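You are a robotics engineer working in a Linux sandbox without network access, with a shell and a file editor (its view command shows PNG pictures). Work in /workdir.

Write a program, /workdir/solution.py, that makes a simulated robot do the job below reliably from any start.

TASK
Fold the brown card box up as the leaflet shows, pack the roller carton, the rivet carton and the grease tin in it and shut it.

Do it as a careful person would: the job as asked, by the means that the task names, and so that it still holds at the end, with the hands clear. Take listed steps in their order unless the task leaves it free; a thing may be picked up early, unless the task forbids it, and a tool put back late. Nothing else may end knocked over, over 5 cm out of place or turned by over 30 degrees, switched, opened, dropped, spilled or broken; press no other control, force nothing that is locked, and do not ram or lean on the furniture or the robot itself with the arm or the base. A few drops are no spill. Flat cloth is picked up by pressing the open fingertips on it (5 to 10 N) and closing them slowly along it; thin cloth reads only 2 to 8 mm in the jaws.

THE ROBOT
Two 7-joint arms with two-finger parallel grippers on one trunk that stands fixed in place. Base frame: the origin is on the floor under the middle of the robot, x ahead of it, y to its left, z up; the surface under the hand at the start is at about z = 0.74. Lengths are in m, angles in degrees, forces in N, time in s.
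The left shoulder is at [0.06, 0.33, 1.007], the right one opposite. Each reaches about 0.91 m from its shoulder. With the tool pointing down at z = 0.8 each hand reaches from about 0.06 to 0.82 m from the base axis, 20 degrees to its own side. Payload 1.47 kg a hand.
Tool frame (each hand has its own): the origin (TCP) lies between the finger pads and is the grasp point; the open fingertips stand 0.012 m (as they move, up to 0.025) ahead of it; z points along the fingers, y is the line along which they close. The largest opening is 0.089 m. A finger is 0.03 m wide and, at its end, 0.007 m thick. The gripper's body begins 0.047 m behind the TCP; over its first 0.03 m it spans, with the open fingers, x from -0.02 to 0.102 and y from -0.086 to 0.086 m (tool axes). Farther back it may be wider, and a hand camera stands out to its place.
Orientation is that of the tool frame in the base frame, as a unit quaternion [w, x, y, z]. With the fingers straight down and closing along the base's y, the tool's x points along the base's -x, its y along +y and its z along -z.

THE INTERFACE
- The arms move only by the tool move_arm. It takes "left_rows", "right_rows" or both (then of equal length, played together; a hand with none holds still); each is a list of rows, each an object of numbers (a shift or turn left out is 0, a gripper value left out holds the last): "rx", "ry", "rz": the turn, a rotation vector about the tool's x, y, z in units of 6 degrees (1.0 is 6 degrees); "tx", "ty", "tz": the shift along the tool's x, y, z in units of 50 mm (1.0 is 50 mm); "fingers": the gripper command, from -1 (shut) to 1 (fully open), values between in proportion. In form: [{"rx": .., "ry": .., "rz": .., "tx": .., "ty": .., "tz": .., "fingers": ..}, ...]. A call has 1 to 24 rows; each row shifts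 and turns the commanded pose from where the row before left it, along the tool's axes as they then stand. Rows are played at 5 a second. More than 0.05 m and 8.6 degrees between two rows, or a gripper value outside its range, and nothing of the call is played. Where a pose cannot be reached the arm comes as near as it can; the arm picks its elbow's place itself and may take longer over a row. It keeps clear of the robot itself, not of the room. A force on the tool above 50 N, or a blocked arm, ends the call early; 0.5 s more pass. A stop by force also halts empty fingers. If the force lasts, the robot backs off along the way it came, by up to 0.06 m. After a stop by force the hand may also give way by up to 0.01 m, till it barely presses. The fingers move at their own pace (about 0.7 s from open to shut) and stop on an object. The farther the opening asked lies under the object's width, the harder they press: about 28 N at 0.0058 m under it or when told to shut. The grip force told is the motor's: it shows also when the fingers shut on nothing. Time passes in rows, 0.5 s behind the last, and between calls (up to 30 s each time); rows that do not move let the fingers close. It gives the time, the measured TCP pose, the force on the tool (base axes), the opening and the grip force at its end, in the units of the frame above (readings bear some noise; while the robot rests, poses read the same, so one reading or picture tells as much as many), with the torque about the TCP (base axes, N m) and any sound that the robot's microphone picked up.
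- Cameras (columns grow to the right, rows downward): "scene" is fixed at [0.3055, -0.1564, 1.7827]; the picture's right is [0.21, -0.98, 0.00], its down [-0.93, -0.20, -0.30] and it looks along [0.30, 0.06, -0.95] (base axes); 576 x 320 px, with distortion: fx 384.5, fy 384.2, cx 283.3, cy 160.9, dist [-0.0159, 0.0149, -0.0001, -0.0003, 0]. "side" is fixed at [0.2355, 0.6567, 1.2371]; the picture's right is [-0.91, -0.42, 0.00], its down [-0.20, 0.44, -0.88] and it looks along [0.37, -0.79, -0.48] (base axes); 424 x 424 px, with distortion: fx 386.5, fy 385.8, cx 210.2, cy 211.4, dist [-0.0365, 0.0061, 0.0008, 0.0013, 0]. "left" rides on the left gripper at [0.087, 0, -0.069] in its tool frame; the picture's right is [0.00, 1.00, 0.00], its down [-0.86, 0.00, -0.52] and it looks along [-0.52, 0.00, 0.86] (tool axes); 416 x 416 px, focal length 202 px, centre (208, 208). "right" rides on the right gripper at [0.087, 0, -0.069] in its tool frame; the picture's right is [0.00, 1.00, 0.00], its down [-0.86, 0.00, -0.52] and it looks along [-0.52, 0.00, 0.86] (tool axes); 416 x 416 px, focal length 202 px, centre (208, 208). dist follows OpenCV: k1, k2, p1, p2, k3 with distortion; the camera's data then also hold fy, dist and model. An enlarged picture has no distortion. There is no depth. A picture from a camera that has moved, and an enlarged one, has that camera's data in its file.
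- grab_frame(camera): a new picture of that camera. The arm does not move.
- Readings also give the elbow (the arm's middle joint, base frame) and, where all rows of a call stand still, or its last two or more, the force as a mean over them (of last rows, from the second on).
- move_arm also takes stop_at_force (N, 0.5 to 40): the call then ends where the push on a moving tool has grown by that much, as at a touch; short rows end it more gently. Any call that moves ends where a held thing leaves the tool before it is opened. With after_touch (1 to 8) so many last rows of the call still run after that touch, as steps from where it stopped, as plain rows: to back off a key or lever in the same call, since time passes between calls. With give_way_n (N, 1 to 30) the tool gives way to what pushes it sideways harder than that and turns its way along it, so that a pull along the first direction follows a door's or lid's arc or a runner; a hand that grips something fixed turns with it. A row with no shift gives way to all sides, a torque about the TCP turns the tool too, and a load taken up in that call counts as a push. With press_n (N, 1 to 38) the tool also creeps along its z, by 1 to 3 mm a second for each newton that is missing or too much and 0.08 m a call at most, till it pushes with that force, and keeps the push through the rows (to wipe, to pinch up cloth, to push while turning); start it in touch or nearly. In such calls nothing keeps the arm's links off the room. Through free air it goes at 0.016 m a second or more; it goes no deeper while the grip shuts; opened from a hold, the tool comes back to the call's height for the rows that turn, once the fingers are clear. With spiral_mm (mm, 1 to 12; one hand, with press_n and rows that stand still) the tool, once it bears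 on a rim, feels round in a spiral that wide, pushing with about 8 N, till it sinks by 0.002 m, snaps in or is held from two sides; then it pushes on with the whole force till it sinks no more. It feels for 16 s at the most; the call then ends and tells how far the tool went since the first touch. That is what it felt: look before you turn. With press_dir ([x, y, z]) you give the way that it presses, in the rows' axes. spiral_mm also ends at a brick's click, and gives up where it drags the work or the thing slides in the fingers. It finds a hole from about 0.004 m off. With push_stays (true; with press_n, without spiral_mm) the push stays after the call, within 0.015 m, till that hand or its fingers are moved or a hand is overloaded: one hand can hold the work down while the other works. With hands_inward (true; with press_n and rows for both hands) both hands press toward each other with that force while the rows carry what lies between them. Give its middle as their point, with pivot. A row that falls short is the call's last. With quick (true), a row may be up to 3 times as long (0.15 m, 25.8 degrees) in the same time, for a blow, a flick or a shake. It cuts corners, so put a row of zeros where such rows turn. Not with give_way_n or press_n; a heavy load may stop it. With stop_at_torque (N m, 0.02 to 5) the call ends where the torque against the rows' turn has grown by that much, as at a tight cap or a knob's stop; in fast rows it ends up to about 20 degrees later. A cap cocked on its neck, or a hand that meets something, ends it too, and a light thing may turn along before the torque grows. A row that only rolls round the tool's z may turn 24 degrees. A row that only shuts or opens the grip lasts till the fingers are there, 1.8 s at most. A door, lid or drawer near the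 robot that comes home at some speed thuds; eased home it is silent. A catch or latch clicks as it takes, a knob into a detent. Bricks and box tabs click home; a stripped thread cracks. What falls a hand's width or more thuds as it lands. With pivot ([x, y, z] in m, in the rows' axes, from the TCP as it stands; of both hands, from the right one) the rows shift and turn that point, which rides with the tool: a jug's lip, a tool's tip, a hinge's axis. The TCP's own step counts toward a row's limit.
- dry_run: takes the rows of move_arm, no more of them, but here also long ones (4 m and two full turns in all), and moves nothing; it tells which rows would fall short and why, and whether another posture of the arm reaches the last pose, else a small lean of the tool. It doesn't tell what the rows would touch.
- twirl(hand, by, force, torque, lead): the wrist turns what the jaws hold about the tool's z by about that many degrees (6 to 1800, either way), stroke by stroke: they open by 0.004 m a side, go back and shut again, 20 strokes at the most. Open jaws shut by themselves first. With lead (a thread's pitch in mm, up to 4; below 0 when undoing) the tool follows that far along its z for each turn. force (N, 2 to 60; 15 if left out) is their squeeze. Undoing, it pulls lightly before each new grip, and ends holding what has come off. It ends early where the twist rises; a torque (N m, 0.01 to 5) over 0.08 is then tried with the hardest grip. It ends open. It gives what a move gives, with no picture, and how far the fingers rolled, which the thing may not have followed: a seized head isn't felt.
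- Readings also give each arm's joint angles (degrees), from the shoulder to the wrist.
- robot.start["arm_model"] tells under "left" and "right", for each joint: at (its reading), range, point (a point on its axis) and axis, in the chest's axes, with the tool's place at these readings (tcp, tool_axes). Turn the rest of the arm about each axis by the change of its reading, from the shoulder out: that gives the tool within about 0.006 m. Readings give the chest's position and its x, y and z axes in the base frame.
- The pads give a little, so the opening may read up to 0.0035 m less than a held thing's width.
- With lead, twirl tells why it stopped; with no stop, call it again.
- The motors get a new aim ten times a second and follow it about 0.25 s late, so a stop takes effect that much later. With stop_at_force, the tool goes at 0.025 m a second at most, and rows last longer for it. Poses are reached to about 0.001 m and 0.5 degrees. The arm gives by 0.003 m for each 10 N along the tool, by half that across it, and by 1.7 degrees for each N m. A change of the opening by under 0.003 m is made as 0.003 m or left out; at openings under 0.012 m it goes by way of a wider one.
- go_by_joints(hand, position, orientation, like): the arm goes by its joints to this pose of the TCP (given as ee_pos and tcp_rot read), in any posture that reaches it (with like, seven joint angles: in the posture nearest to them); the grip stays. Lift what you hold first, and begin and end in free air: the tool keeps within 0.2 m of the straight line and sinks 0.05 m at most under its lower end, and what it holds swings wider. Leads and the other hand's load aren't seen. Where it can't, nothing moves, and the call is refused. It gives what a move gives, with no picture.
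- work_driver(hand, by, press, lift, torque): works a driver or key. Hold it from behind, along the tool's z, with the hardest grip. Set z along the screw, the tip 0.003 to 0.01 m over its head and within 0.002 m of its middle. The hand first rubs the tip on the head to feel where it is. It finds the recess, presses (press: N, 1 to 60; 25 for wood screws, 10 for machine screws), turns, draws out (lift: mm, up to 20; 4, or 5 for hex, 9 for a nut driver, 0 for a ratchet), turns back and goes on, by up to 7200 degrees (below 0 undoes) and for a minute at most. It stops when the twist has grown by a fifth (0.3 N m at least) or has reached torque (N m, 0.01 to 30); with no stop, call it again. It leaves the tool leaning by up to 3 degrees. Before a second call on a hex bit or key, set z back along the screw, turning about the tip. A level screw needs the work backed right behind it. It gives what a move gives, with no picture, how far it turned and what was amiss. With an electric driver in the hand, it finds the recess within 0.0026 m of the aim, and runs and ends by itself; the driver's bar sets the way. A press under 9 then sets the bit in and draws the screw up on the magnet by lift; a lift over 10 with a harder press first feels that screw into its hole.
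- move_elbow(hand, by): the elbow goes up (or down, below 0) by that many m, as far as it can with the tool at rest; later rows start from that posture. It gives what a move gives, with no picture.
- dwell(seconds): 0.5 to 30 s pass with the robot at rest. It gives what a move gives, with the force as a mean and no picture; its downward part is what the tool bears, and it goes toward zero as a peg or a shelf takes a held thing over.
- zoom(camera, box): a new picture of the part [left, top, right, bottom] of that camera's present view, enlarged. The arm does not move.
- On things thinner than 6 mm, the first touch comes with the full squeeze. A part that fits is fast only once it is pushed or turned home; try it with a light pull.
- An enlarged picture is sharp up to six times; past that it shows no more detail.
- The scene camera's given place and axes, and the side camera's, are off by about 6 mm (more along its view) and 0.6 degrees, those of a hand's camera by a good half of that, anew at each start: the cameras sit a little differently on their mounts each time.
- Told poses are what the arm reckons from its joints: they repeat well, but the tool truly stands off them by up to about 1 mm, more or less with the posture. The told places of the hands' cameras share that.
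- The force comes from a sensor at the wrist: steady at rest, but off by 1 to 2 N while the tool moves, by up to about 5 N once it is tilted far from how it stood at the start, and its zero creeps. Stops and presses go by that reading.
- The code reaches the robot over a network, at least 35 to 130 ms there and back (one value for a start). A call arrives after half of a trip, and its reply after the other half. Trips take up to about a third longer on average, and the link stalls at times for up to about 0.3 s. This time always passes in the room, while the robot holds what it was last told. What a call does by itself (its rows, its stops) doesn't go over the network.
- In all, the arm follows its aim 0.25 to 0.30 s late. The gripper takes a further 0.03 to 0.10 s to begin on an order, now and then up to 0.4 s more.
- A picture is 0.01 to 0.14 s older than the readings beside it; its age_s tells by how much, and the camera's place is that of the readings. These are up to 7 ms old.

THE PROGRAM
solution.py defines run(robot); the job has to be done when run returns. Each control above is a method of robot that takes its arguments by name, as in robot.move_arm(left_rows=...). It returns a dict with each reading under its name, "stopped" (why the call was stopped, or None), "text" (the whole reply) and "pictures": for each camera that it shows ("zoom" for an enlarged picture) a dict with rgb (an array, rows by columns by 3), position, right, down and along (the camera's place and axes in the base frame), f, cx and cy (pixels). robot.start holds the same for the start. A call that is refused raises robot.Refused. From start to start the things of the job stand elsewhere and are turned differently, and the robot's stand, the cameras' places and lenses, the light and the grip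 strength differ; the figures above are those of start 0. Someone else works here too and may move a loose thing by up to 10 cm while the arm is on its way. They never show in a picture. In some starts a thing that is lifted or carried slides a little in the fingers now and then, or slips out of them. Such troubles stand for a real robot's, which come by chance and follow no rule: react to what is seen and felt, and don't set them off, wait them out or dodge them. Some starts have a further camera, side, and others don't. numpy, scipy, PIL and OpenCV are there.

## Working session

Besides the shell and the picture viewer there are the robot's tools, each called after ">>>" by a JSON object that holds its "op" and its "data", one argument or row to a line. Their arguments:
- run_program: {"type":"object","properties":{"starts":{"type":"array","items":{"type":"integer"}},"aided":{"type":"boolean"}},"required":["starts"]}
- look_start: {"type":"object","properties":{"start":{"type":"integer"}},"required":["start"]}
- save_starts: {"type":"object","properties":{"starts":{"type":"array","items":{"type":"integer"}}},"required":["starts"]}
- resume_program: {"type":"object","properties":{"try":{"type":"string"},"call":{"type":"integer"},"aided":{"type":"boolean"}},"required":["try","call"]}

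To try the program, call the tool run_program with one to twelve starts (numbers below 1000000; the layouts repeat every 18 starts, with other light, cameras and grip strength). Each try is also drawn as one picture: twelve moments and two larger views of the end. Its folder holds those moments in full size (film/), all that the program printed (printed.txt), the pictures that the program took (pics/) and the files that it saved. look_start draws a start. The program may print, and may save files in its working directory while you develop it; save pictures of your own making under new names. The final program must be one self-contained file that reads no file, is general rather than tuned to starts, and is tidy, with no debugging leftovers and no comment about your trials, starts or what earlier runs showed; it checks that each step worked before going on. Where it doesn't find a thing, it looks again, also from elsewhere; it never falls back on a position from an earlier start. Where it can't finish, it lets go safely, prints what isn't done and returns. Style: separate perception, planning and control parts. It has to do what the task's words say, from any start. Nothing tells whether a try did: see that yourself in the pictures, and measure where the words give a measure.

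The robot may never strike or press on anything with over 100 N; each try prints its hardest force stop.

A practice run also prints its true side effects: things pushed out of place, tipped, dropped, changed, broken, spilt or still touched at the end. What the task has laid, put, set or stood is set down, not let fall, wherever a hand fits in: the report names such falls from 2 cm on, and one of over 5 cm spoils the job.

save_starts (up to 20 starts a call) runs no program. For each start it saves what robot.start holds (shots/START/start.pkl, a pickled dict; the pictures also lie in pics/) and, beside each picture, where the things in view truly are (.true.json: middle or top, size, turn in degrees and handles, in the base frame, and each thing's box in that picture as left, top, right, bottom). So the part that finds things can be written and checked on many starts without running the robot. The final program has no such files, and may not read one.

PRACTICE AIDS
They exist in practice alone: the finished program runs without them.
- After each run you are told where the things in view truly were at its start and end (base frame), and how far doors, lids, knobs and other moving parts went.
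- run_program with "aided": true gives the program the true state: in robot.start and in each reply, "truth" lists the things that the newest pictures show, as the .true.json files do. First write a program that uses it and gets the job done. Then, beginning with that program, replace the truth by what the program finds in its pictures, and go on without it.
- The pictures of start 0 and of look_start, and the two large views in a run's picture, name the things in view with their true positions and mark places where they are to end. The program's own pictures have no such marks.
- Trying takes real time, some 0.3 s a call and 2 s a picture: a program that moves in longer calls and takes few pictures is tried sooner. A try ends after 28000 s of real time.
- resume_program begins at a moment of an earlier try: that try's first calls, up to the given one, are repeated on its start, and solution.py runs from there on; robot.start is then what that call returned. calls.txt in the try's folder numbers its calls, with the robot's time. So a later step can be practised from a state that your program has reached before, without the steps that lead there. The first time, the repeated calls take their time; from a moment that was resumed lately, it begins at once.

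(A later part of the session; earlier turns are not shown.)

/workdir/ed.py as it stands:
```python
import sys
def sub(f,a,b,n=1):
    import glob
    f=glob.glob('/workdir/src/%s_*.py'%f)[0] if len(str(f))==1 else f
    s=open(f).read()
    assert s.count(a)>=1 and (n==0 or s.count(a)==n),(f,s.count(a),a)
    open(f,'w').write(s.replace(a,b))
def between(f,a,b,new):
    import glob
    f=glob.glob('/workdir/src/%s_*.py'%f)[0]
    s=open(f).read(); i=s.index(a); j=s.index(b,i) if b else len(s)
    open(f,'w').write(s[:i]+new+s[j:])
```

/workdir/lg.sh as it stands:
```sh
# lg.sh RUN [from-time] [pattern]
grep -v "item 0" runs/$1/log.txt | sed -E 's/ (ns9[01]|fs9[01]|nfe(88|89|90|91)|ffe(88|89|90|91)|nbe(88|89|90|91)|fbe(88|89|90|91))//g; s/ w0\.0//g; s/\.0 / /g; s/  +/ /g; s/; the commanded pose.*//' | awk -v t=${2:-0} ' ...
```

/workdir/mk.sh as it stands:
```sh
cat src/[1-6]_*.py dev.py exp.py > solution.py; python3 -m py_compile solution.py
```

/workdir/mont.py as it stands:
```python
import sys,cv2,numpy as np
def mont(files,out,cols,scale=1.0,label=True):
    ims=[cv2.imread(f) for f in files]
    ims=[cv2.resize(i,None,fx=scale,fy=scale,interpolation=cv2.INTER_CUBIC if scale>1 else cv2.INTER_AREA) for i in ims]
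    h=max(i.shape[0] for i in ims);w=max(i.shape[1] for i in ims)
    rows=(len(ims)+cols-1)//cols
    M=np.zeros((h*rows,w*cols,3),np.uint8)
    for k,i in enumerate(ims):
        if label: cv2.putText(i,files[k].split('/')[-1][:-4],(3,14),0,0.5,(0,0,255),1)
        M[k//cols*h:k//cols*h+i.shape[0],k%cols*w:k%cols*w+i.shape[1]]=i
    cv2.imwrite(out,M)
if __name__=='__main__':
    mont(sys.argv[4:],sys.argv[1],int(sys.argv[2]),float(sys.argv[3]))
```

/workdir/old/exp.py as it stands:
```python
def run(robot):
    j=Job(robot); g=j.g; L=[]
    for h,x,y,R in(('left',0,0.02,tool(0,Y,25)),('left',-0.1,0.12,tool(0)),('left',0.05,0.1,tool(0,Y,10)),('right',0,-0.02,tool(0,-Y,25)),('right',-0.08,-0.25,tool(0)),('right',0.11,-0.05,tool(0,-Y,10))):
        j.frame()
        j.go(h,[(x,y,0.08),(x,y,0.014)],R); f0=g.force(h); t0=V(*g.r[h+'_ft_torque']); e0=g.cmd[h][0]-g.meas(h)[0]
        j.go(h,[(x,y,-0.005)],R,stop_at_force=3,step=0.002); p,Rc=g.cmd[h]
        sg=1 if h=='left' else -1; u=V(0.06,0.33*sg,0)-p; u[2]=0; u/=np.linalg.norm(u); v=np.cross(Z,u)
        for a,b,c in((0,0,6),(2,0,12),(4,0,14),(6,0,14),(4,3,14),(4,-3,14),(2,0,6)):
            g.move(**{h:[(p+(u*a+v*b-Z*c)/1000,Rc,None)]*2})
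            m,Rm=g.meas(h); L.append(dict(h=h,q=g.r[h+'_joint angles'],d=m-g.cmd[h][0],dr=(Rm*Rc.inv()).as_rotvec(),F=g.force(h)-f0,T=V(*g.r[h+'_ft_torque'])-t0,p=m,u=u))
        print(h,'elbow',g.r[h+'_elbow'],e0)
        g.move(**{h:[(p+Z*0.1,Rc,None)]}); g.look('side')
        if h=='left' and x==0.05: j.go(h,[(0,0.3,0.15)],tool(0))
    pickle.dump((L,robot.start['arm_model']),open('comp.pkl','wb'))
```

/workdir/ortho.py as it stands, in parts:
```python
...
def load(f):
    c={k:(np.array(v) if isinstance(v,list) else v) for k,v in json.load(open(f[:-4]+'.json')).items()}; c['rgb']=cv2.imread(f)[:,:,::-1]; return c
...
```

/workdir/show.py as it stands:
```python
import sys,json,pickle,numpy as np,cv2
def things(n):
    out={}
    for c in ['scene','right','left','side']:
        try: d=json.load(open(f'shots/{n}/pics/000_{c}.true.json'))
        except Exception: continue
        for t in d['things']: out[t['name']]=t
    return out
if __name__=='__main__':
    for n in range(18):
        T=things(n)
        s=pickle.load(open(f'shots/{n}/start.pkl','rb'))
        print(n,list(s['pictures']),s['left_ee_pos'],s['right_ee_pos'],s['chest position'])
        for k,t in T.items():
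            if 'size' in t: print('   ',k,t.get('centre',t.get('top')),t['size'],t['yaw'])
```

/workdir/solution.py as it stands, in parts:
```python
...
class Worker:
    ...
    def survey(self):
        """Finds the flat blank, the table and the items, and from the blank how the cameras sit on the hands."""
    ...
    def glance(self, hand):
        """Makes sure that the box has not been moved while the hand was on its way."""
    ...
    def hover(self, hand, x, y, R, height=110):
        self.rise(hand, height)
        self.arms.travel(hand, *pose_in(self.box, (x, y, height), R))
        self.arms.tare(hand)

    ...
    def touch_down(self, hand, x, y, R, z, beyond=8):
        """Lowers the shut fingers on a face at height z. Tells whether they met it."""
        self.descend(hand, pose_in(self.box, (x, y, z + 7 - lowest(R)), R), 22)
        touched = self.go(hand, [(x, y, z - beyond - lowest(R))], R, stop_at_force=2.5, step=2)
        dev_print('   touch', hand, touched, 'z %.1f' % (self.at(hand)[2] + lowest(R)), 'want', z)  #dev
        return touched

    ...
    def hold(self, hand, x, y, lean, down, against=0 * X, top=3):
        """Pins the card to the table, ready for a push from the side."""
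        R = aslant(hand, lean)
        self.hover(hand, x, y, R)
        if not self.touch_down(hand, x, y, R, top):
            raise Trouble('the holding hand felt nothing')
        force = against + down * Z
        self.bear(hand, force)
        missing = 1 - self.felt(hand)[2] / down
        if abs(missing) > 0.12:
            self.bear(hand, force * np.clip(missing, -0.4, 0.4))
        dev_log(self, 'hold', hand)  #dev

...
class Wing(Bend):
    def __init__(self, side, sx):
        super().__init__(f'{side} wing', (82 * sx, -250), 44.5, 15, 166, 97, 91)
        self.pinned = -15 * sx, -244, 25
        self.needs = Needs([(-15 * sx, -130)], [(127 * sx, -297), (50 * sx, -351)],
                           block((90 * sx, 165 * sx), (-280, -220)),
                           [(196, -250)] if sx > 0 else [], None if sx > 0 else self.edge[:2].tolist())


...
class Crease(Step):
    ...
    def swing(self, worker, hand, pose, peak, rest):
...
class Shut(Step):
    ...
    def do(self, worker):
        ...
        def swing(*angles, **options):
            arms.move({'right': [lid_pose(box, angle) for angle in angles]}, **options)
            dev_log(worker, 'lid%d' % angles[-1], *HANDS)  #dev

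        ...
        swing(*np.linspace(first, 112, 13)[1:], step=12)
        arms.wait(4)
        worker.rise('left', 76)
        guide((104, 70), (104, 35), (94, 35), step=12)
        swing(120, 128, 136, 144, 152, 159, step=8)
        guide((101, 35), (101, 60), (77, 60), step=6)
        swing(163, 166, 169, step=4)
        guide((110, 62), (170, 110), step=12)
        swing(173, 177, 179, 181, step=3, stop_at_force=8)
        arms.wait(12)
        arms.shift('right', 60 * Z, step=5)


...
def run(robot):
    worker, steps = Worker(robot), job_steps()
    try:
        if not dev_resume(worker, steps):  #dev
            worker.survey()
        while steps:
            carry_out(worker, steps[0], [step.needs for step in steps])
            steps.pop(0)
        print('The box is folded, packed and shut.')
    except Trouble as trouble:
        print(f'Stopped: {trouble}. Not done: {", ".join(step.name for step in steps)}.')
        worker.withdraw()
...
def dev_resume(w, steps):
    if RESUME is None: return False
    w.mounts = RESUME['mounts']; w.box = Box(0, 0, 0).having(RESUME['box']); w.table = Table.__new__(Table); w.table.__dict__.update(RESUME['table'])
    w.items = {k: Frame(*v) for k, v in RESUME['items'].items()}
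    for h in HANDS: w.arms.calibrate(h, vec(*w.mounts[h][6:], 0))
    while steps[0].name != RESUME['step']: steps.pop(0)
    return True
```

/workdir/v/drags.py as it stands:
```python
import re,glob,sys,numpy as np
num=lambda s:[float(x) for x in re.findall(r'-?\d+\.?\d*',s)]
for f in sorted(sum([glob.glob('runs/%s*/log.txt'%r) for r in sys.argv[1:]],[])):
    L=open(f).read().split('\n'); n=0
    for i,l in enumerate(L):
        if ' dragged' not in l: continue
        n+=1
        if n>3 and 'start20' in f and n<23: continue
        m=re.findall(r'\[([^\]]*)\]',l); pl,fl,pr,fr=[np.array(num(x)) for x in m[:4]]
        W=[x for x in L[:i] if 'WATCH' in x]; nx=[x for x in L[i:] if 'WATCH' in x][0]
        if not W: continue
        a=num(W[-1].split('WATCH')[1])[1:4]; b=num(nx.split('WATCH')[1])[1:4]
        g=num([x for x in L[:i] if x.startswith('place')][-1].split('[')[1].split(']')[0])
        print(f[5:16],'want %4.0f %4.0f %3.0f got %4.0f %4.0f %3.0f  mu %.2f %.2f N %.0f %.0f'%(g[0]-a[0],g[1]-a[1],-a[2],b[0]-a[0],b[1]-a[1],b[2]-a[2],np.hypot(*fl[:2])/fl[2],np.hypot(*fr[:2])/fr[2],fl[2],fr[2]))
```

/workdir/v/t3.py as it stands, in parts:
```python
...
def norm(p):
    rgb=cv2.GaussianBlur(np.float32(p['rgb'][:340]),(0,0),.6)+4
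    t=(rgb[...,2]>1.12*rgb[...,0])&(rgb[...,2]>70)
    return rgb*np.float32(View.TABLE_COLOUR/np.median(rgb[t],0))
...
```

>>> {"op": "run_program", "data": {
  "starts": [38,25,26,27,28,30],
  "aided": true
}}

```text
start 38: the program ran to its end; ended at 965 s after 543 calls; force stops 0; side effects: none; picture: runs/051_start38/film.png
truly, at the start (base frame, m): brown card box middle [0.586, -0.012, 0.741], turned 162.0 degrees; roller carton middle [0.554, 0.317, 0.75], turned -94.0 degrees; brown card box inside top [0.586, -0.014, 0.743], turned 162.0 degrees; rivet carton middle [0.711, 0.253, 0.748], turned -131.0 degrees; grease tin middle [0.554, -0.423, 0.748], turned 154.0 degrees; brown card box right front ear middle [0.514, 0.134, 0.741], turned to -0.0 degrees (shut 90.0, open 0.0); brown card box right lid wing middle [0.417, -0.204, 0.741], turned to 0.0 degrees (shut 90.0, open 0.0); brown card box right back ear middle [0.443, -0.09, 0.741], turned to 0.0 degrees (shut 90.0, open 0.0); brown card box inner wall middle [0.64, 0.157, 0.741], turned to -0.0 degrees (shut 90.0, open 0.0); brown card box wall top middle [0.631, 0.129, 0.741], turned to -0.0 degrees (shut 90.0, open 0.0); brown card box front wall middle [0.622, 0.101, 0.741], turned to -0.0 degrees (shut 90.0, open 0.0); brown card box right side middle [0.479, 0.022, 0.741], turned to 0.0 degrees (shut 90.0, open 0.0); brown card box lid middle [0.516, -0.232, 0.741], turned to 0.0 degrees (shut 90.0, open 0.0); brown card box back wall middle [0.55, -0.125, 0.741], turned to -0.0 degrees (shut 90.0, open 0.0); brown card box lid flap middle [0.483, -0.336, 0.741], turned to 0.0 degrees (shut 90.0, open 0.0); brown card box left lid wing middle [0.613, -0.267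, 0.741], turned to 0.0 degrees (shut 90.0, open 0.0)
truly, at the end (base frame, m): brown card box middle [0.535, 0.002, 0.741], turned 179.0 degrees; roller carton middle [0.535, -0.044, 0.753], turned 179.0 degrees; brown card box inside top [0.535, 0.0, 0.743], turned 179.0 degrees; rivet carton middle [0.5, 0.034, 0.751], turned 179.0 degrees; grease tin middle [0.579, 0.03, 0.751], turned 153.0 degrees; brown card box wall top middle [0.537, 0.091, 0.795], turned to 85.2 degrees (shut 90.0, open 0.0); brown card box lid flap middle [0.537, 0.082, 0.78], turned to 89.2 degrees (shut 90.0, open 0.0); brown card box front wall middle [0.537, 0.094, 0.768], turned to 89.5 degrees (shut 90.0, open 0.0); brown card box inner wall middle [0.537, 0.087, 0.769], turned to 94.0 degrees (shut 90.0, open 0.0); brown card box lid middle [0.535, -0.005, 0.798], turned to 90.1 degrees (shut 90.0, open 0.0); brown card box right front ear middle [0.48, 0.092, 0.768], turned to 89.6 degrees (shut 90.0, open 0.0); brown card box left front ear middle [0.595, 0.089, 0.768], turned to 89.6 degrees (shut 90.0, open 0.0); brown card box right lid wing middle [0.456, 0.001, 0.778], turned to 98.1 degrees (shut 90.0, open 0.0); brown card box left lid wing middle [0.614, -0.002, 0.778], turned to 99.2 degrees (shut 90.0, open 0.0); brown card box right side middle [0.449, 0.004, 0.768], turned to 89.3 degrees (shut 90.0, open 0.0); brown card box back wall middle [0.534, -0.091, 0.768], turned to 87.5 degrees (shut 90.0, open 0.0)
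truly, parts that move: brown card box right front ear turns from 90 (shut) to 0 (open) degrees: -0 at the start, -27.9 to 151.8 on the way, 89.6 at the end; brown card box right lid wing turns from 90 (shut) to 0 (open) degrees: 0 at the start, -0.3 to 163.8 on the way, 98.1 at the end; brown card box right back ear turns from 90 (shut) to 0 (open) degrees: 0 at the start, -27.9 to 153.3 on the way, 89.1 at the end; brown card box inner wall turns from 90 (shut) to 0 (open) degrees: -0 at the start, -1 to 109.1 on the way, 94 at the end; brown card box wall top turns from 90 (shut) to 0 (open) degrees: -0 at the start, -0 to 153.9 on the way, 85.2 at the end; brown card box front wall turns from 90 (shut) to 0 (open) degrees: -0 at the start, -0.1 to 89.9 on the way, 89.5 at the end; brown card box right side turns from 90 (shut) to 0 (open) degrees: 0 at the start, -0.1 to 146.9 on the way, 89.3 at the end; brown card box lid turns from 90 (shut) to 0 (open) degrees: 0 at the start, -0.9 to 90.3 on the way, 90.1 at the end
The box is folded, packed and shut.

start 25: the program ran to its end; ended at 997 s after 552 calls; force stops 0; side effects: none; picture: runs/051_start25/film.png
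truly, at the start (base frame, m): brown card box middle [0.548, -0.013, 0.741], turned 169.0 degrees; roller carton middle [0.545, 0.273, 0.75], turned 78.0 degrees; brown card box inside top [0.548, -0.015, 0.743], turned 169.0 degrees; rivet carton middle [0.694, 0.266, 0.748], turned -127.0 degrees; grease tin middle [0.457, -0.44, 0.748], turned 136.0 degrees; brown card box right lid wing middle [0.403, -0.224, 0.741], turned to 0.0 degrees (shut 90.0, open 0.0); brown card box right back ear middle [0.415, -0.107, 0.741], turned to 0.0 degrees (shut 90.0, open 0.0); brown card box lid middle [0.505, -0.24, 0.741], turned to 0.0 degrees (shut 90.0, open 0.0); brown card box back wall middle [0.526, -0.129, 0.741], turned to -0.0 degrees (shut 90.0, open 0.0); brown card box right front ear middle [0.459, 0.124, 0.741], turned to -0.0 degrees (shut 90.0, open 0.0); brown card box lid flap middle [0.484, -0.347, 0.741], turned to 0.0 degrees (shut 90.0, open 0.0); brown card box right side middle [0.437, 0.008, 0.741], turned to 0.0 degrees (shut 90.0, open 0.0); brown card box left lid wing middle [0.605, -0.263, 0.741], turned to 0.0 degrees (shut 90.0, open 0.0); brown card box left back ear middle [0.637, -0.15, 0.741], turned to 0.0 degrees (shut 90.0, open 0.0); brown card box wall top middle [0.576, 0.132, 0.741], turned to -0.0 degrees (shut 90.0, open 0.0); brown card box front wall middle [0.571, 0.103, 0.741], turned to -0.0 degrees (shut 90.0, open 0.0)
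truly, at the end (base frame, m): brown card box middle [0.485, -0.02, 0.741], turned 179.0 degrees; roller carton middle [0.486, -0.067, 0.753], turned -1.0 degrees; brown card box inside top [0.485, -0.022, 0.743], turned 179.0 degrees; rivet carton middle [0.449, 0.012, 0.751], turned 179.0 degrees; grease tin middle [0.523, 0.008, 0.751], turned 135.0 degrees; brown card box wall top middle [0.486, 0.068, 0.795], turned to 85.7 degrees (shut 90.0, open 0.0); brown card box lid flap middle [0.486, 0.06, 0.777], turned to 88.5 degrees (shut 90.0, open 0.0); brown card box front wall middle [0.486, 0.071, 0.768], turned to 89.5 degrees (shut 90.0, open 0.0); brown card box inner wall middle [0.486, 0.064, 0.769], turned to 93.5 degrees (shut 90.0, open 0.0); brown card box lid middle [0.484, -0.028, 0.797], turned to 91.0 degrees (shut 90.0, open 0.0); brown card box right front ear middle [0.428, 0.069, 0.768], turned to 89.6 degrees (shut 90.0, open 0.0); brown card box left front ear middle [0.543, 0.067, 0.768], turned to 89.6 degrees (shut 90.0, open 0.0); brown card box right lid wing middle [0.405, -0.022, 0.776], turned to 97.4 degrees (shut 90.0, open 0.0); brown card box left lid wing middle [0.563, -0.025, 0.776], turned to 99.9 degrees (shut 90.0, open 0.0); brown card box back wall middle [0.483, -0.113, 0.768], turned to 87.6 degrees (shut 90.0, open 0.0); brown card box right side middle [0.398, -0.019, 0.768], turned to 89.5 degrees (shut 90.0, open 0.0)
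truly, parts that move: brown card box right lid wing turns from 90 (shut) to 0 (open) degrees: 0 at the start, -0.2 to 163.4 on the way, 97.4 at the end; brown card box right back ear turns from 90 (shut) to 0 (open) degrees: 0 at the start, -28 to 153 on the way, 89 at the end; brown card box lid turns from 90 (shut) to 0 (open) degrees: 0 at the start, -0.7 to 91 on the way, 91 at the end; brown card box back wall turns from 90 (shut) to 0 (open) degrees: -0 at the start, -0.1 to 87.6 on the way, 87.6 at the end; brown card box right front ear turns from 90 (shut) to 0 (open) degrees: -0 at the start, -28 to 152.6 on the way, 89.6 at the end; brown card box lid flap turns from 90 (shut) to 0 (open) degrees: 0 at the start, 0 to 130.2 on the way, 88.5 at the end; brown card box right side turns from 90 (shut) to 0 (open) degrees: 0 at the start, -0.1 to 147 on the way, 89.5 at the end; brown card box left lid wing turns from 90 (shut) to 0 (open) degrees: 0 at the start, 0 to 166.7 on the way, 99.9 at the end
The box is folded, packed and shut.

start 26: the program ran to its end; ended at 965 s after 545 calls; force stops 0; side effects: none; picture: runs/051_start26/film.png
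truly, at the start (base frame, m): brown card box middle [0.499, 0.029, 0.741], turned 164.0 degrees; roller carton middle [0.412, 0.326, 0.75], turned -139.0 degrees; brown card box inside top [0.499, 0.027, 0.743], turned 164.0 degrees; rivet carton middle [0.61, 0.319, 0.748], turned 41.0 degrees; grease tin middle [0.568, -0.367, 0.748], turned -119.0 degrees; brown card box inner wall middle [0.547, 0.199, 0.741], turned to -0.0 degrees (shut 90.0, open 0.0); brown card box back wall middle [0.467, -0.085, 0.741], turned to -0.0 degrees (shut 90.0, open 0.0); brown card box wall top middle [0.539, 0.171, 0.741], turned to -0.0 degrees (shut 90.0, open 0.0); brown card box right front ear middle [0.422, 0.172, 0.741], turned to -0.0 degrees (shut 90.0, open 0.0); brown card box lid middle [0.436, -0.194, 0.741], turned to 0.0 degrees (shut 90.0, open 0.0); brown card box right back ear middle [0.358, -0.054, 0.741], turned to 0.0 degrees (shut 90.0, open 0.0); brown card box front wall middle [0.531, 0.142, 0.741], turned to -0.0 degrees (shut 90.0, open 0.0); brown card box right lid wing middle [0.336, -0.169, 0.741], turned to 0.0 degrees (shut 90.0, open 0.0); brown card box left back ear middle [0.576, -0.115, 0.741], turned to 0.0 degrees (shut 90.0, open 0.0); brown card box left lid wing middle [0.534, -0.225, 0.741], turned to 0.0 degrees (shut 90.0, open 0.0); leaflet middle [0.734, -0.025, 0.887], turned -90.0 degrees
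truly, at the end (base frame, m): brown card box middle [0.492, 0.057, 0.741], turned -179.0 degrees; roller carton middle [0.491, 0.013, 0.753], turned -179.0 degrees; brown card box inside top [0.492, 0.055, 0.743], turned -179.0 degrees; rivet carton middle [0.456, 0.089, 0.751], turned 2.0 degrees; grease tin middle [0.533, 0.087, 0.751], turned -118.0 degrees; brown card box wall top middle [0.49, 0.145, 0.795], turned to 82.9 degrees (shut 90.0, open 0.0); brown card box lid flap middle [0.49, 0.137, 0.776], turned to 88.3 degrees (shut 90.0, open 0.0); brown card box front wall middle [0.49, 0.148, 0.768], turned to 89.5 degrees (shut 90.0, open 0.0); brown card box inner wall middle [0.49, 0.141, 0.769], turned to 96.2 degrees (shut 90.0, open 0.0); brown card box lid middle [0.492, 0.049, 0.796], turned to 91.3 degrees (shut 90.0, open 0.0); brown card box left front ear middle [0.547, 0.146, 0.768], turned to 89.6 degrees (shut 90.0, open 0.0); brown card box right front ear middle [0.432, 0.143, 0.768], turned to 89.6 degrees (shut 90.0, open 0.0); brown card box left lid wing middle [0.57, 0.055, 0.776], turned to 99.9 degrees (shut 90.0, open 0.0); brown card box right lid wing middle [0.412, 0.051, 0.776], turned to 96.9 degrees (shut 90.0, open 0.0); brown card box left side middle [0.578, 0.059, 0.768], turned to 89.7 degrees (shut 90.0, open 0.0); brown card box right side middle [0.405, 0.054, 0.768], turned to 89.6 degrees (shut 90.0, open 0.0)
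truly, parts that move: brown card box inner wall turns from 90 (shut) to 0 (open) degrees: -0 at the start, -1.1 to 106.9 on the way, 96.2 at the end; brown card box back wall turns from 90 (shut) to 0 (open) degrees: -0 at the start, -0.3 to 90.5 on the way, 90.5 at the end; brown card box wall top turns from 90 (shut) to 0 (open) degrees: -0 at the start, -0 to 151.9 on the way, 82.9 at the end; brown card box right front ear turns from 90 (shut) to 0 (open) degrees: -0 at the start, -28 to 150.1 on the way, 89.6 at the end; brown card box lid turns from 90 (shut) to 0 (open) degrees: 0 at the start, -0.7 to 91.4 on the way, 91.3 at the end; brown card box right back ear turns from 90 (shut) to 0 (open) degrees: 0 at the start, -27.9 to 154.5 on the way, 90 at the end; brown card box front wall turns from 90 (shut) to 0 (open) degrees: -0 at the start, -0.1 to 89.9 on the way, 89.5 at the end; brown card box right lid wing turns from 90 (shut) to 0 (open) degrees: 0 at the start, 0 to 163 on the way, 96.9 at the end
The box is folded, packed and shut.

start 27: the program ran to its end; ended at 1040 s after 538 calls; force stops 0; side effects: none; picture: runs/051_start27/film.png
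truly, at the start (base frame, m): brown card box middle [0.555, -0.036, 0.741], turned -173.0 degrees; roller carton middle [0.453, 0.207, 0.75], turned 165.0 degrees; brown card box inside top [0.555, -0.038, 0.743], turned -173.0 degrees; rivet carton middle [0.666, 0.211, 0.748], turned 99.0 degrees; grease tin middle [0.504, -0.498, 0.748], turned 68.0 degrees; brown card box right back ear middle [0.458, -0.167, 0.741], turned to 0.0 degrees (shut 90.0, open 0.0); brown card box right lid wing middle [0.483, -0.282, 0.741], turned to 0.0 degrees (shut 90.0, open 0.0); brown card box back wall middle [0.57, -0.153, 0.741], turned to -0.0 degrees (shut 90.0, open 0.0); brown card box lid middle [0.584, -0.265, 0.741], turned to 0.0 degrees (shut 90.0, open 0.0); brown card box right side middle [0.443, -0.05, 0.741], turned to 0.0 degrees (shut 90.0, open 0.0); brown card box left back ear middle [0.682, -0.138, 0.741], turned to 0.0 degrees (shut 90.0, open 0.0); brown card box lid flap middle [0.598, -0.373, 0.741], turned to 0.0 degrees (shut 90.0, open 0.0); brown card box left lid wing middle [0.687, -0.256, 0.741], turned to 0.0 degrees (shut 90.0, open 0.0); brown card box inner wall middle [0.533, 0.14, 0.741], turned to -0.0 degrees (shut 90.0, open 0.0); brown card box right front ear middle [0.428, 0.066, 0.741], turned to -0.0 degrees (shut 90.0, open 0.0); brown card box wall top middle [0.536, 0.111, 0.741], turned to -0.0 degrees (shut 90.0, open 0.0)
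truly, at the end (base frame, m): brown card box middle [0.541, 0.01, 0.741], turned -180.0 degrees; roller carton middle [0.541, -0.037, 0.753], turned 180.0 degrees; brown card box inside top [0.541, 0.008, 0.743], turned -180.0 degrees; rivet carton middle [0.503, 0.04, 0.751], turned -179.0 degrees; grease tin middle [0.581, 0.037, 0.751], turned 68.0 degrees; brown card box wall top middle [0.54, 0.098, 0.795], turned to 84.5 degrees (shut 90.0, open 0.0); brown card box lid flap middle [0.54, 0.09, 0.776], turned to 88.2 degrees (shut 90.0, open 0.0); brown card box front wall middle [0.54, 0.101, 0.768], turned to 89.5 degrees (shut 90.0, open 0.0); brown card box inner wall middle [0.54, 0.094, 0.769], turned to 94.7 degrees (shut 90.0, open 0.0); brown card box lid middle [0.541, 0.002, 0.796], turned to 91.4 degrees (shut 90.0, open 0.0); brown card box right front ear middle [0.483, 0.098, 0.768], turned to 89.6 degrees (shut 90.0, open 0.0); brown card box left front ear middle [0.597, 0.098, 0.768], turned to 89.6 degrees (shut 90.0, open 0.0); brown card box left lid wing middle [0.619, 0.007, 0.776], turned to 99.4 degrees (shut 90.0, open 0.0); brown card box right lid wing middle [0.462, 0.006, 0.776], turned to 98.2 degrees (shut 90.0, open 0.0); brown card box right side middle [0.454, 0.009, 0.768], turned to 90.3 degrees (shut 90.0, open 0.0); brown card box left side middle [0.627, 0.01, 0.768], turned to 90.6 degrees (shut 90.0, open 0.0)
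truly, parts that move: brown card box right back ear turns from 90 (shut) to 0 (open) degrees: 0 at the start, -27.9 to 152.4 on the way, 90 at the end; brown card box right lid wing turns from 90 (shut) to 0 (open) degrees: 0 at the start, 0 to 163.8 on the way, 98.2 at the end; brown card box back wall turns from 90 (shut) to 0 (open) degrees: -0 at the start, -0.1 to 90.5 on the way, 90.5 at the end; brown card box lid turns from 90 (shut) to 0 (open) degrees: 0 at the start, -0.7 to 91.4 on the way, 91.4 at the end; brown card box right side turns from 90 (shut) to 0 (open) degrees: 0 at the start, -0.1 to 146.9 on the way, 90.3 at the end; brown card box left back ear turns from 90 (shut) to 0 (open) degrees: 0 at the start, -59.3 to 153.3 on the way, 89 at the end; brown card box lid flap turns from 90 (shut) to 0 (open) degrees: 0 at the start, 0 to 130.9 on the way, 88.2 at the end; brown card box left lid wing turns from 90 (shut) to 0 (open) degrees: 0 at the start, 0 to 165.9 on the way, 99.4 at the end
The box is folded, packed and shut.

start 28: the program ran to its end; ended at 1030 s after 565 calls; force stops 0; side effects: none; picture: runs/051_start28/film.png
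truly, at the start (base frame, m): brown card box middle [0.452, -0.034, 0.741], turned 164.0 degrees; roller carton middle [0.384, 0.213, 0.75], turned -84.0 degrees; brown card box inside top [0.452, -0.036, 0.743], turned 164.0 degrees; rivet carton middle [0.545, 0.234, 0.748], turned 106.0 degrees; grease tin middle [0.493, -0.431, 0.748], turned -161.0 degrees; brown card box inner wall middle [0.501, 0.136, 0.741], turned to -0.0 degrees (shut 90.0, open 0.0); brown card box wall top middle [0.493, 0.108, 0.741], turned to -0.0 degrees (shut 90.0, open 0.0); brown card box front wall middle [0.485, 0.079, 0.741], turned to -0.0 degrees (shut 90.0, open 0.0); brown card box right front ear middle [0.376, 0.11, 0.741], turned to -0.0 degrees (shut 90.0, open 0.0); brown card box back wall middle [0.42, -0.148, 0.741], turned to -0.0 degrees (shut 90.0, open 0.0); brown card box lid middle [0.389, -0.257, 0.741], turned to -0.0 degrees (shut 90.0, open 0.0); brown card box left back ear middle [0.529, -0.179, 0.741], turned to 0.0 degrees (shut 90.0, open 0.0); brown card box left lid wing middle [0.487, -0.288, 0.741], turned to 0.0 degrees (shut 90.0, open 0.0); brown card box left front ear middle [0.593, 0.048, 0.741], turned to -0.0 degrees (shut 90.0, open 0.0); brown card box right back ear middle [0.311, -0.116, 0.741], turned to 0.0 degrees (shut 90.0, open 0.0); brown card box right lid wing middle [0.289, -0.232, 0.741], turned to 0.0 degrees (shut 90.0, open 0.0)
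truly, at the end (base frame, m): brown card box middle [0.492, -0.005, 0.741], turned -179.0 degrees; roller carton middle [0.494, -0.05, 0.753], turned 2.0 degrees; brown card box inside top [0.492, -0.007, 0.743], turned -179.0 degrees; rivet carton middle [0.452, 0.027, 0.751], turned -179.0 degrees; grease tin middle [0.531, 0.026, 0.751], turned -160.0 degrees; brown card box wall top middle [0.489, 0.083, 0.795], turned to 87.2 degrees (shut 90.0, open 0.0); brown card box lid flap middle [0.49, 0.075, 0.774], turned to 87.8 degrees (shut 90.0, open 0.0); brown card box front wall middle [0.489, 0.087, 0.768], turned to 89.5 degrees (shut 90.0, open 0.0); brown card box inner wall middle [0.49, 0.08, 0.769], turned to 92.0 degrees (shut 90.0, open 0.0); brown card box lid middle [0.492, -0.012, 0.795], turned to 91.9 degrees (shut 90.0, open 0.0); brown card box left front ear middle [0.547, 0.085, 0.768], turned to 89.6 degrees (shut 90.0, open 0.0); brown card box right front ear middle [0.432, 0.082, 0.768], turned to 89.6 degrees (shut 90.0, open 0.0); brown card box left lid wing middle [0.57, -0.006, 0.775], turned to 99.7 degrees (shut 90.0, open 0.0); brown card box right lid wing middle [0.412, -0.011, 0.775], turned to 97.2 degrees (shut 90.0, open 0.0); brown card box back wall middle [0.494, -0.098, 0.768], turned to 87.6 degrees (shut 90.0, open 0.0); brown card box left side middle [0.578, -0.003, 0.768], turned to 90.1 degrees (shut 90.0, open 0.0)
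truly, parts that move: brown card box inner wall turns from 90 (shut) to 0 (open) degrees: -0 at the start, -1 to 109.4 on the way, 92 at the end; brown card box wall top turns from 90 (shut) to 0 (open) degrees: -0 at the start, -0 to 152.4 on the way, 87.2 at the end; brown card box front wall turns from 90 (shut) to 0 (open) degrees: -0 at the start, -0.1 to 90 on the way, 89.5 at the end; brown card box right front ear turns from 90 (shut) to 0 (open) degrees: -0 at the start, -38.6 to 153.3 on the way, 89.6 at the end; brown card box back wall turns from 90 (shut) to 0 (open) degrees: -0 at the start, -0.2 to 87.6 on the way, 87.6 at the end; brown card box lid turns from 90 (shut) to 0 (open) degrees: -0 at the start, -0.7 to 92 on the way, 91.9 at the end; brown card box left back ear turns from 90 (shut) to 0 (open) degrees: 0 at the start, -51.3 to 152.8 on the way, 89.4 at the end; brown card box left lid wing turns from 90 (shut) to 0 (open) degrees: 0 at the start, 0 to 166.3 on the way, 99.7 at the end
The box is folded, packed and shut.

start 30: the program ran to its end; ended at 1033 s after 555 calls; force stops 0; side effects: none; picture: runs/051_start30/film.png
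truly, at the start (base frame, m): brown card box middle [0.614, -0.085, 0.741], turned 179.0 degrees; roller carton middle [0.6, 0.165, 0.75], turned -119.0 degrees; brown card box inside top [0.614, -0.087, 0.743], turned 179.0 degrees; rivet carton middle [0.769, 0.136, 0.748], turned 139.0 degrees; grease tin middle [0.505, -0.524, 0.748], turned -43.0 degrees; brown card box right back ear middle [0.499, -0.2, 0.741], turned to 0.0 degrees (shut 90.0, open 0.0); brown card box right lid wing middle [0.506, -0.318, 0.741], turned to 0.0 degrees (shut 90.0, open 0.0); brown card box right side middle [0.501, -0.083, 0.741], turned to 0.0 degrees (shut 90.0, open 0.0); brown card box back wall middle [0.612, -0.203, 0.741], turned to -0.0 degrees (shut 90.0, open 0.0); brown card box lid middle [0.609, -0.316, 0.741], turned to 0.0 degrees (shut 90.0, open 0.0); brown card box right front ear middle [0.504, 0.035, 0.741], turned to -0.0 degrees (shut 90.0, open 0.0); brown card box lid flap middle [0.607, -0.425, 0.741], turned to 0.0 degrees (shut 90.0, open 0.0); brown card box left lid wing middle [0.712, -0.322, 0.741], turned to 0.0 degrees (shut 90.0, open 0.0); brown card box left back ear middle [0.725, -0.205, 0.741], turned to 0.0 degrees (shut 90.0, open 0.0); brown card box inner wall middle [0.618, 0.092, 0.741], turned to -0.0 degrees (shut 90.0, open 0.0); brown card box wall top middle [0.618, 0.063, 0.741], turned to -0.0 degrees (shut 90.0, open 0.0)
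truly, at the end (base frame, m): brown card box middle [0.586, 0.062, 0.741], turned -180.0 degrees; roller carton middle [0.587, 0.018, 0.753], turned -180.0 degrees; brown card box inside top [0.586, 0.061, 0.743], turned -180.0 degrees; rivet carton middle [0.55, 0.096, 0.751], turned 180.0 degrees; grease tin middle [0.629, 0.09, 0.751], turned -42.0 degrees; brown card box wall top middle [0.585, 0.151, 0.795], turned to 85.9 degrees (shut 90.0, open 0.0); brown card box lid flap middle [0.585, 0.142, 0.775], turned to 88.1 degrees (shut 90.0, open 0.0); brown card box front wall middle [0.585, 0.154, 0.768], turned to 89.5 degrees (shut 90.0, open 0.0); brown card box inner wall middle [0.585, 0.147, 0.769], turned to 93.3 degrees (shut 90.0, open 0.0); brown card box lid middle [0.586, 0.055, 0.796], turned to 91.5 degrees (shut 90.0, open 0.0); brown card box left front ear middle [0.642, 0.151, 0.768], turned to 89.6 degrees (shut 90.0, open 0.0); brown card box right front ear middle [0.528, 0.15, 0.768], turned to 89.6 degrees (shut 90.0, open 0.0); brown card box left lid wing middle [0.664, 0.059, 0.775], turned to 99.7 degrees (shut 90.0, open 0.0); leaflet middle [0.833, -0.149, 0.887], turned -91.0 degrees; brown card box right lid wing middle [0.507, 0.058, 0.775], turned to 98.4 degrees (shut 90.0, open 0.0); brown card box left side middle [0.673, 0.063, 0.768], turned to 89.7 degrees (shut 90.0, open 0.0)
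truly, parts that move: brown card box right back ear turns from 90 (shut) to 0 (open) degrees: 0 at the start, -29.2 to 152.1 on the way, 88.3 at the end; brown card box right lid wing turns from 90 (shut) to 0 (open) degrees: 0 at the start, 0 to 164.2 on the way, 98.4 at the end; brown card box right side turns from 90 (shut) to 0 (open) degrees: 0 at the start, -0.2 to 147.1 on the way, 89.7 at the end; brown card box back wall turns from 90 (shut) to 0 (open) degrees: -0 at the start, -0.2 to 90.5 on the way, 90.5 at the end; brown card box lid turns from 90 (shut) to 0 (open) degrees: 0 at the start, -0.7 to 91.5 on the way, 91.5 at the end; brown card box right front ear turns from 90 (shut) to 0 (open) degrees: -0 at the start, -29.2 to 152.3 on the way, 89.6 at the end; brown card box lid flap turns from 90 (shut) to 0 (open) degrees: 0 at the start, 0 to 132.9 on the way, 88.1 at the end; brown card box left lid wing turns from 90 (shut) to 0 (open) degrees: 0 at the start, 0 to 166.3 on the way, 99.7 at the end
The box is folded, packed and shut.
```

```bash
cd /workdir; for r in 38 25 26 27 28 30; do sh lg.sh 051_start$r 800 "lid181" | sed -E 's/l \[[^r]*r /r /'; sh lg.sh 051_start$r 800 | tail -1;  done; python3 v/drags.py 051; for r in 38 25 26 27 28 30; do grep -h -E "TROUBLE|glance" runs/051_start$r/log.txt; done; python3 -c "
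from lay import things
print(things(12).get('leaflet'))"; sh lg.sh 051_start30 0 "aside|grip r|down|table|place" | grep -v None
```

```text
943 lid181 r [-0. 33.8 57.7] F[0.1 0.3 1.4] T 535 2 y-1 ns89 fs89 fw90 wt85 iw94 lid90 flap90 nw98 fwg99
965.2 WATCH 18 535.8 2.9 y-1.1 nfe92 ffe92 fw91 wt84 iw96 bw86 lid92 flap88 nw100 fwg100 [208. 0.] E 0.8 0.9 y-0.1 ns+2 nfe+2 ffe+3 lid+2
976 lid181 r [-0.2 32.9 58.1] F[-0.1 -0.3 0.7] T 485 -20 y-1 fw90 wt86 iw94 lid91 flap89 nw98 fwg100
997.1 WATCH 18 485 -21.4 y-0.9 fbe87 fw90 wt85 iw96 bw87 lid92 flap88 nw99 fwg101 [257. 0.] E 0 -1.4 y0.1 fbe-3 iw+2
943.5 lid181 r [-0.2 32.7 57.1] F[0.4 0.3 0.3] T 492 57 y1 fw90 wt83 iw96 lid91 flap89 nw97 fwg100
964.6 WATCH 18 492.3 58.9 y1.5 fw89 wt84 iw96 bw88 lid92 flap88 nw98 fwg101 [246. 0.] E 0.3 1.9 y0.5 bw-3
1017.1 lid181 r [ 1.5 31.9 56.9] F[-0.1 0. 0.6] T 541 10 y0 fw90 wt84 iw95 lid91 flap89 nw98 fwg99
1039.6 WATCH 17 540.4 9.1 y0.4 fs92 fw90 wt84 iw96 bw87 lid92 flap88 nw99 fwg101 [240. 0.] E -0.6 -0.9 y0.4 nbe-2 bw-3
1007.4 lid181 r [ 0.2 32.7 56.4] F[-0.4 0. 0.4] T 492 -5 y1 fw90 wt87 iw92 lid92 flap88 nw97 fwg100
1029.4 WATCH 19 491.5 -4.7 y1.4 fw89 wt85 iw96 bw88 lid92 flap88 nw98 fwg100 [232. 0.] E -0.5 0.3 y0.4 wt-2 iw+4
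1011.1 lid181 r [-0.1 32.8 57.3] F[-0.1 0. 0.9] T 586 62 y0 fw90 wt86 iw93 lid91 flap89 nw98 fwg100
1032.7 WATCH 18 586.5 62.9 y0.4 fw90 wt83 iw96 bw88 lid92 flap88 nw100 fwg100 [251. 0.] E 0.5 0.9 y0.4 wt-3 iw+3 bw-2
051_start25 want  -26    1   6 got  -13    0   3  mu 0.59 0.36 N 7 11
051_start25 want  -15    1   2 got  -11   -0   1  mu 0.40 0.21 N 7 8
051_start26 want  -12   34   4 got  -10   37   3  mu 0.34 0.51 N 9 8
051_start26 want   50   29   0 got   50   30   2  mu 0.41 0.46 N 13 10
051_start27 want   47   94  -0 got   49   89  -0  mu 0.40 0.41 N 8 13
051_start28 want  -20   20  16 got   -5   20  13  mu 0.51 0.41 N 7 11
051_start28 want   -8   -7   2 got   -5   -6   1  mu 0.31 0.48 N 8 9
051_start28 want   53   22   0 got   50   20   1  mu 0.38 0.46 N 11 10
051_start30 want  -88   70   1 got  -80   69   0  mu 0.26 0.43 N 10 8
051_start30 want   44   79   0 got   48   79   0  mu 0.36 0.44 N 11 10
051_start38 want  -36   -1   6 got  -20   -2   3  mu 0.48 0.25 N 8 7
051_start38 want  -18    1   3 got  -10    0   1  mu 0.51 0.27 N 7 7
   glance [102.  21.] [102.  21.] E -0.9 0.5 y-0.2 nfe+2 ffe+3
   glance [106.  23.] [104.  23.] E -1.3 -1.0 y0.6 
   glance [110.  23.] [35. 84.] E -27.9 23.7 y13.4 
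None
table 416.56304221400785 -596.3097726752338 247.69022732476617 750.5630422140079
place -68 [526.6 -14.3] [18, 20, 29, 20, 30, 60, 60, 30, 6, 30, 10, 10, 10, 22, 22] ['roller carton']
aside roller carton left [60. 50. 9.4]
 54.8 down l [ 95.3 299.8 4.1] F[ 0.2 -0.6 0. ] w49.9 T 614 -85 y-1 
place -68 [526.6 -14.3] [18, 20, 29, 20, 30, 60, 60, 30, 6, 30, 10, 10, 10, 22, 22] []
place -4 [582.6 63.7] [17, 38, 31, 31, 31, 60, 60] []
grip roller carton left [ 0. 50. 14.]
829.9 down l [ 0.4 -45.2 7. ] F[ 0.2 -0.3 0. ] w49.9 T 586 62 y0 fw90 wt86 iw94
grip rivet carton left [-42. 40. 11.8]
867.1 down l [-35.8 33.2 11.4] F[-0.4 0.2 0.7] w40 T 586 62 y0 fw90 wt86 iw94 flap78
888.3 grip r [ -84. -585.1 3.4] F[-0.1 0.1 0. ] w49.5 T 586 62 y0 fw90 wt86 iw94 flap78 nw98
905.4 down r [43.9 27. 6.3] F[-0.1 0.1 0.2] w49.5 T 586 62 y0 fw90 wt86 iw94
940 grip r [ -0.1 -321.3 19.2] F[-0.4 0.5 1.9] w2.9 T 586 62 y0 fw90 wt86 iw94 flap78 nw98 fwg100
```

```bash
cd /workdir; ls runs/051_start30/film; python3 mont.py v/o.png 2 1 runs/051_start30/film/00_* runs/051_start30/film/11_*; grep -l leaflet shots/*/pics/*.true.json | while read f; do python3 -c "
import json,sys
for x in json.load(open('$f'))['things']:
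    if x['name']=='leaflet': print(int('$f'.split('/')[1])%18,x['centre'],x['yaw'],x['size'])"; done | sort -n | uniq
```

```text
00_0s.png
01_43s.png
02_82s.png
03_120s.png
04_176s.png
05_261s.png
06_323s.png
07_454s.png
08_626s.png
09_775s.png
10_908s.png
11_1033s.png
2 [0.825, -0.031, 0.887] -93.0 [0.42, 0.126, 0.293]
6 [0.784, 0.025, 0.887] -90.0 [0.42, 0.126, 0.293]
7 [0.784, -0.075, 0.887] -90.0 [0.42, 0.126, 0.293]
10 [0.734, -0.075, 0.887] -90.0 [0.42, 0.126, 0.293]
11 [0.884, -0.175, 0.887] -90.0 [0.42, 0.126, 0.293]
15 [0.784, -0.025, 0.887] -90.0 [0.42, 0.126, 0.293]
```

View /workdir/v/o.png

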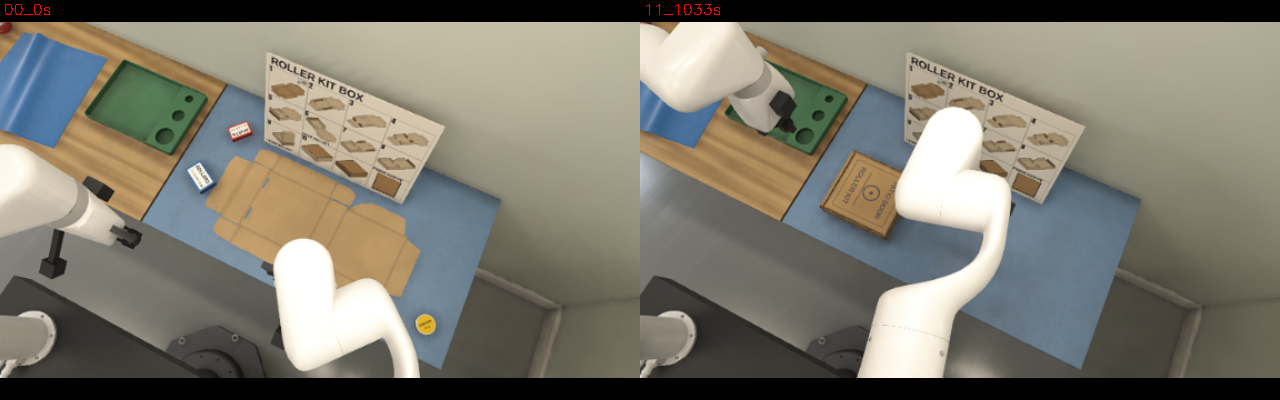

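```bash
cd /workdir; cat > v/moved.py <<'E'
import glob,pickle,sys,numpy as np,re
for d in sorted(sum([glob.glob('runs/%s*'%r) for r in sys.argv[1:]],[])):
    n=int(d.split('start')[1])%18
    from lay import things
    last={k:np.array(v['centre'][:2])*1000 for k,v in things(n).items() if k in('roller carton','rivet carton','grease tin')}
    out=[]
    for f in sorted(glob.glob(d+'/d*_watch.pkl')):
        T=pickle.load(open(f,'rb'))['truth']
        if 'brown card box' not in T: continue
        b=np.array(T['brown card box']['centre'][:2])*1000
        for k in last:
            if k in T:
                c=np.array(T[k]['centre'][:2])*1000
                if np.linalg.norm(c-last[k])>4 and np.linalg.norm(c-b)>90: out.append('%s %s %s'%(f[-13:-10],k[:3],(c-last[k]).round().astype(int).tolist()))
                last[k]=c
    print(d[5:],out,[l.split()[1] for l in open(d+'/log.txt') if l.startswith('aside')])
E
PYTHONPATH=. python3 v/moved.py 044 047 050 051
```

```text
Traceback (most recent call last):
  File "/workdir/v/moved.py", line 4, in <module>
    from lay import things
  File "/workdir/lay.py", line 1, in <module>
    from show import *
  File "/workdir/show.py", line 1, in <module>
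    import sys,json,pickle,numpy as np,cv2
ModuleNotFoundError: No module named 'cv2'
```

```bash
cd /workdir; sed -i '1s/^/import sys; sys.path.insert(0,".")\n/' v/moved.py; python3 v/moved.py 044 047 050 051
```

```text
044_start0 ['001 rol [0, 61]'] ['roller']
047_start11 ['002 riv [-2, 22]', '003 riv [99, 46]'] ['rivet', 'rivet']
047_start13 ['001 rol [283, 85]'] ['roller']
047_start15 ['001 riv [44, 11]'] ['rivet']
050_start19 [] []
050_start20 [] []
050_start21 ['014 rol [6, -201]'] []
050_start22 [] []
050_start24 [] []
050_start41 [] []
051_start25 [] []
051_start26 [] []
051_start27 [] []
051_start28 ['001 rol [1, 43]'] ['roller']
051_start30 ['001 rol [117, 49]'] ['roller']
051_start38 [] []
```

```bash
cd /workdir; cat > v/e3.py <<'E'
import sys; sys.path.insert(0,'.')
from ed import *
sub(5,"swing(173, 177, 179, 181, step=3, stop_at_force=8)","swing(173, 177, 179, 181, 183, step=3, stop_at_force=6)")
sub(5,"44.5, 15, 166, 97, 91)","44.5, 15, 163, 96, 90.5)")
sub(5,"""        self.hover(hand, x, y, R)
        if not self.touch_down(hand, x, y, R, top):""","""        self.hover(hand, x, y, R)
        self.glance(hand)
        if not self.touch_down(hand, x, y, R, top):""")
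E
python3 v/e3.py; sh mk.sh; cat > final.py <<'E'
# builds the final solution.py from src/ without dev lines
import glob,re
s=''.join(open(f).read() for f in sorted(glob.glob('src/[1-6]_*.py')))
s=s.replace("        if not dev_resume(worker, steps):  #dev\n            worker.survey()","        worker.survey()")
s=''.join(l for l in s.splitlines(True) if not l.rstrip().endswith('#dev'))
assert 'dev_' not in s
open('solution.py','w').write(s); compile(s,'s','exec')
print(len(s.splitlines()),'lines; long:',[i+1 for i,l in enumerate(s.splitlines()) if len(l)>120])
E
```

```text
(no output)
```

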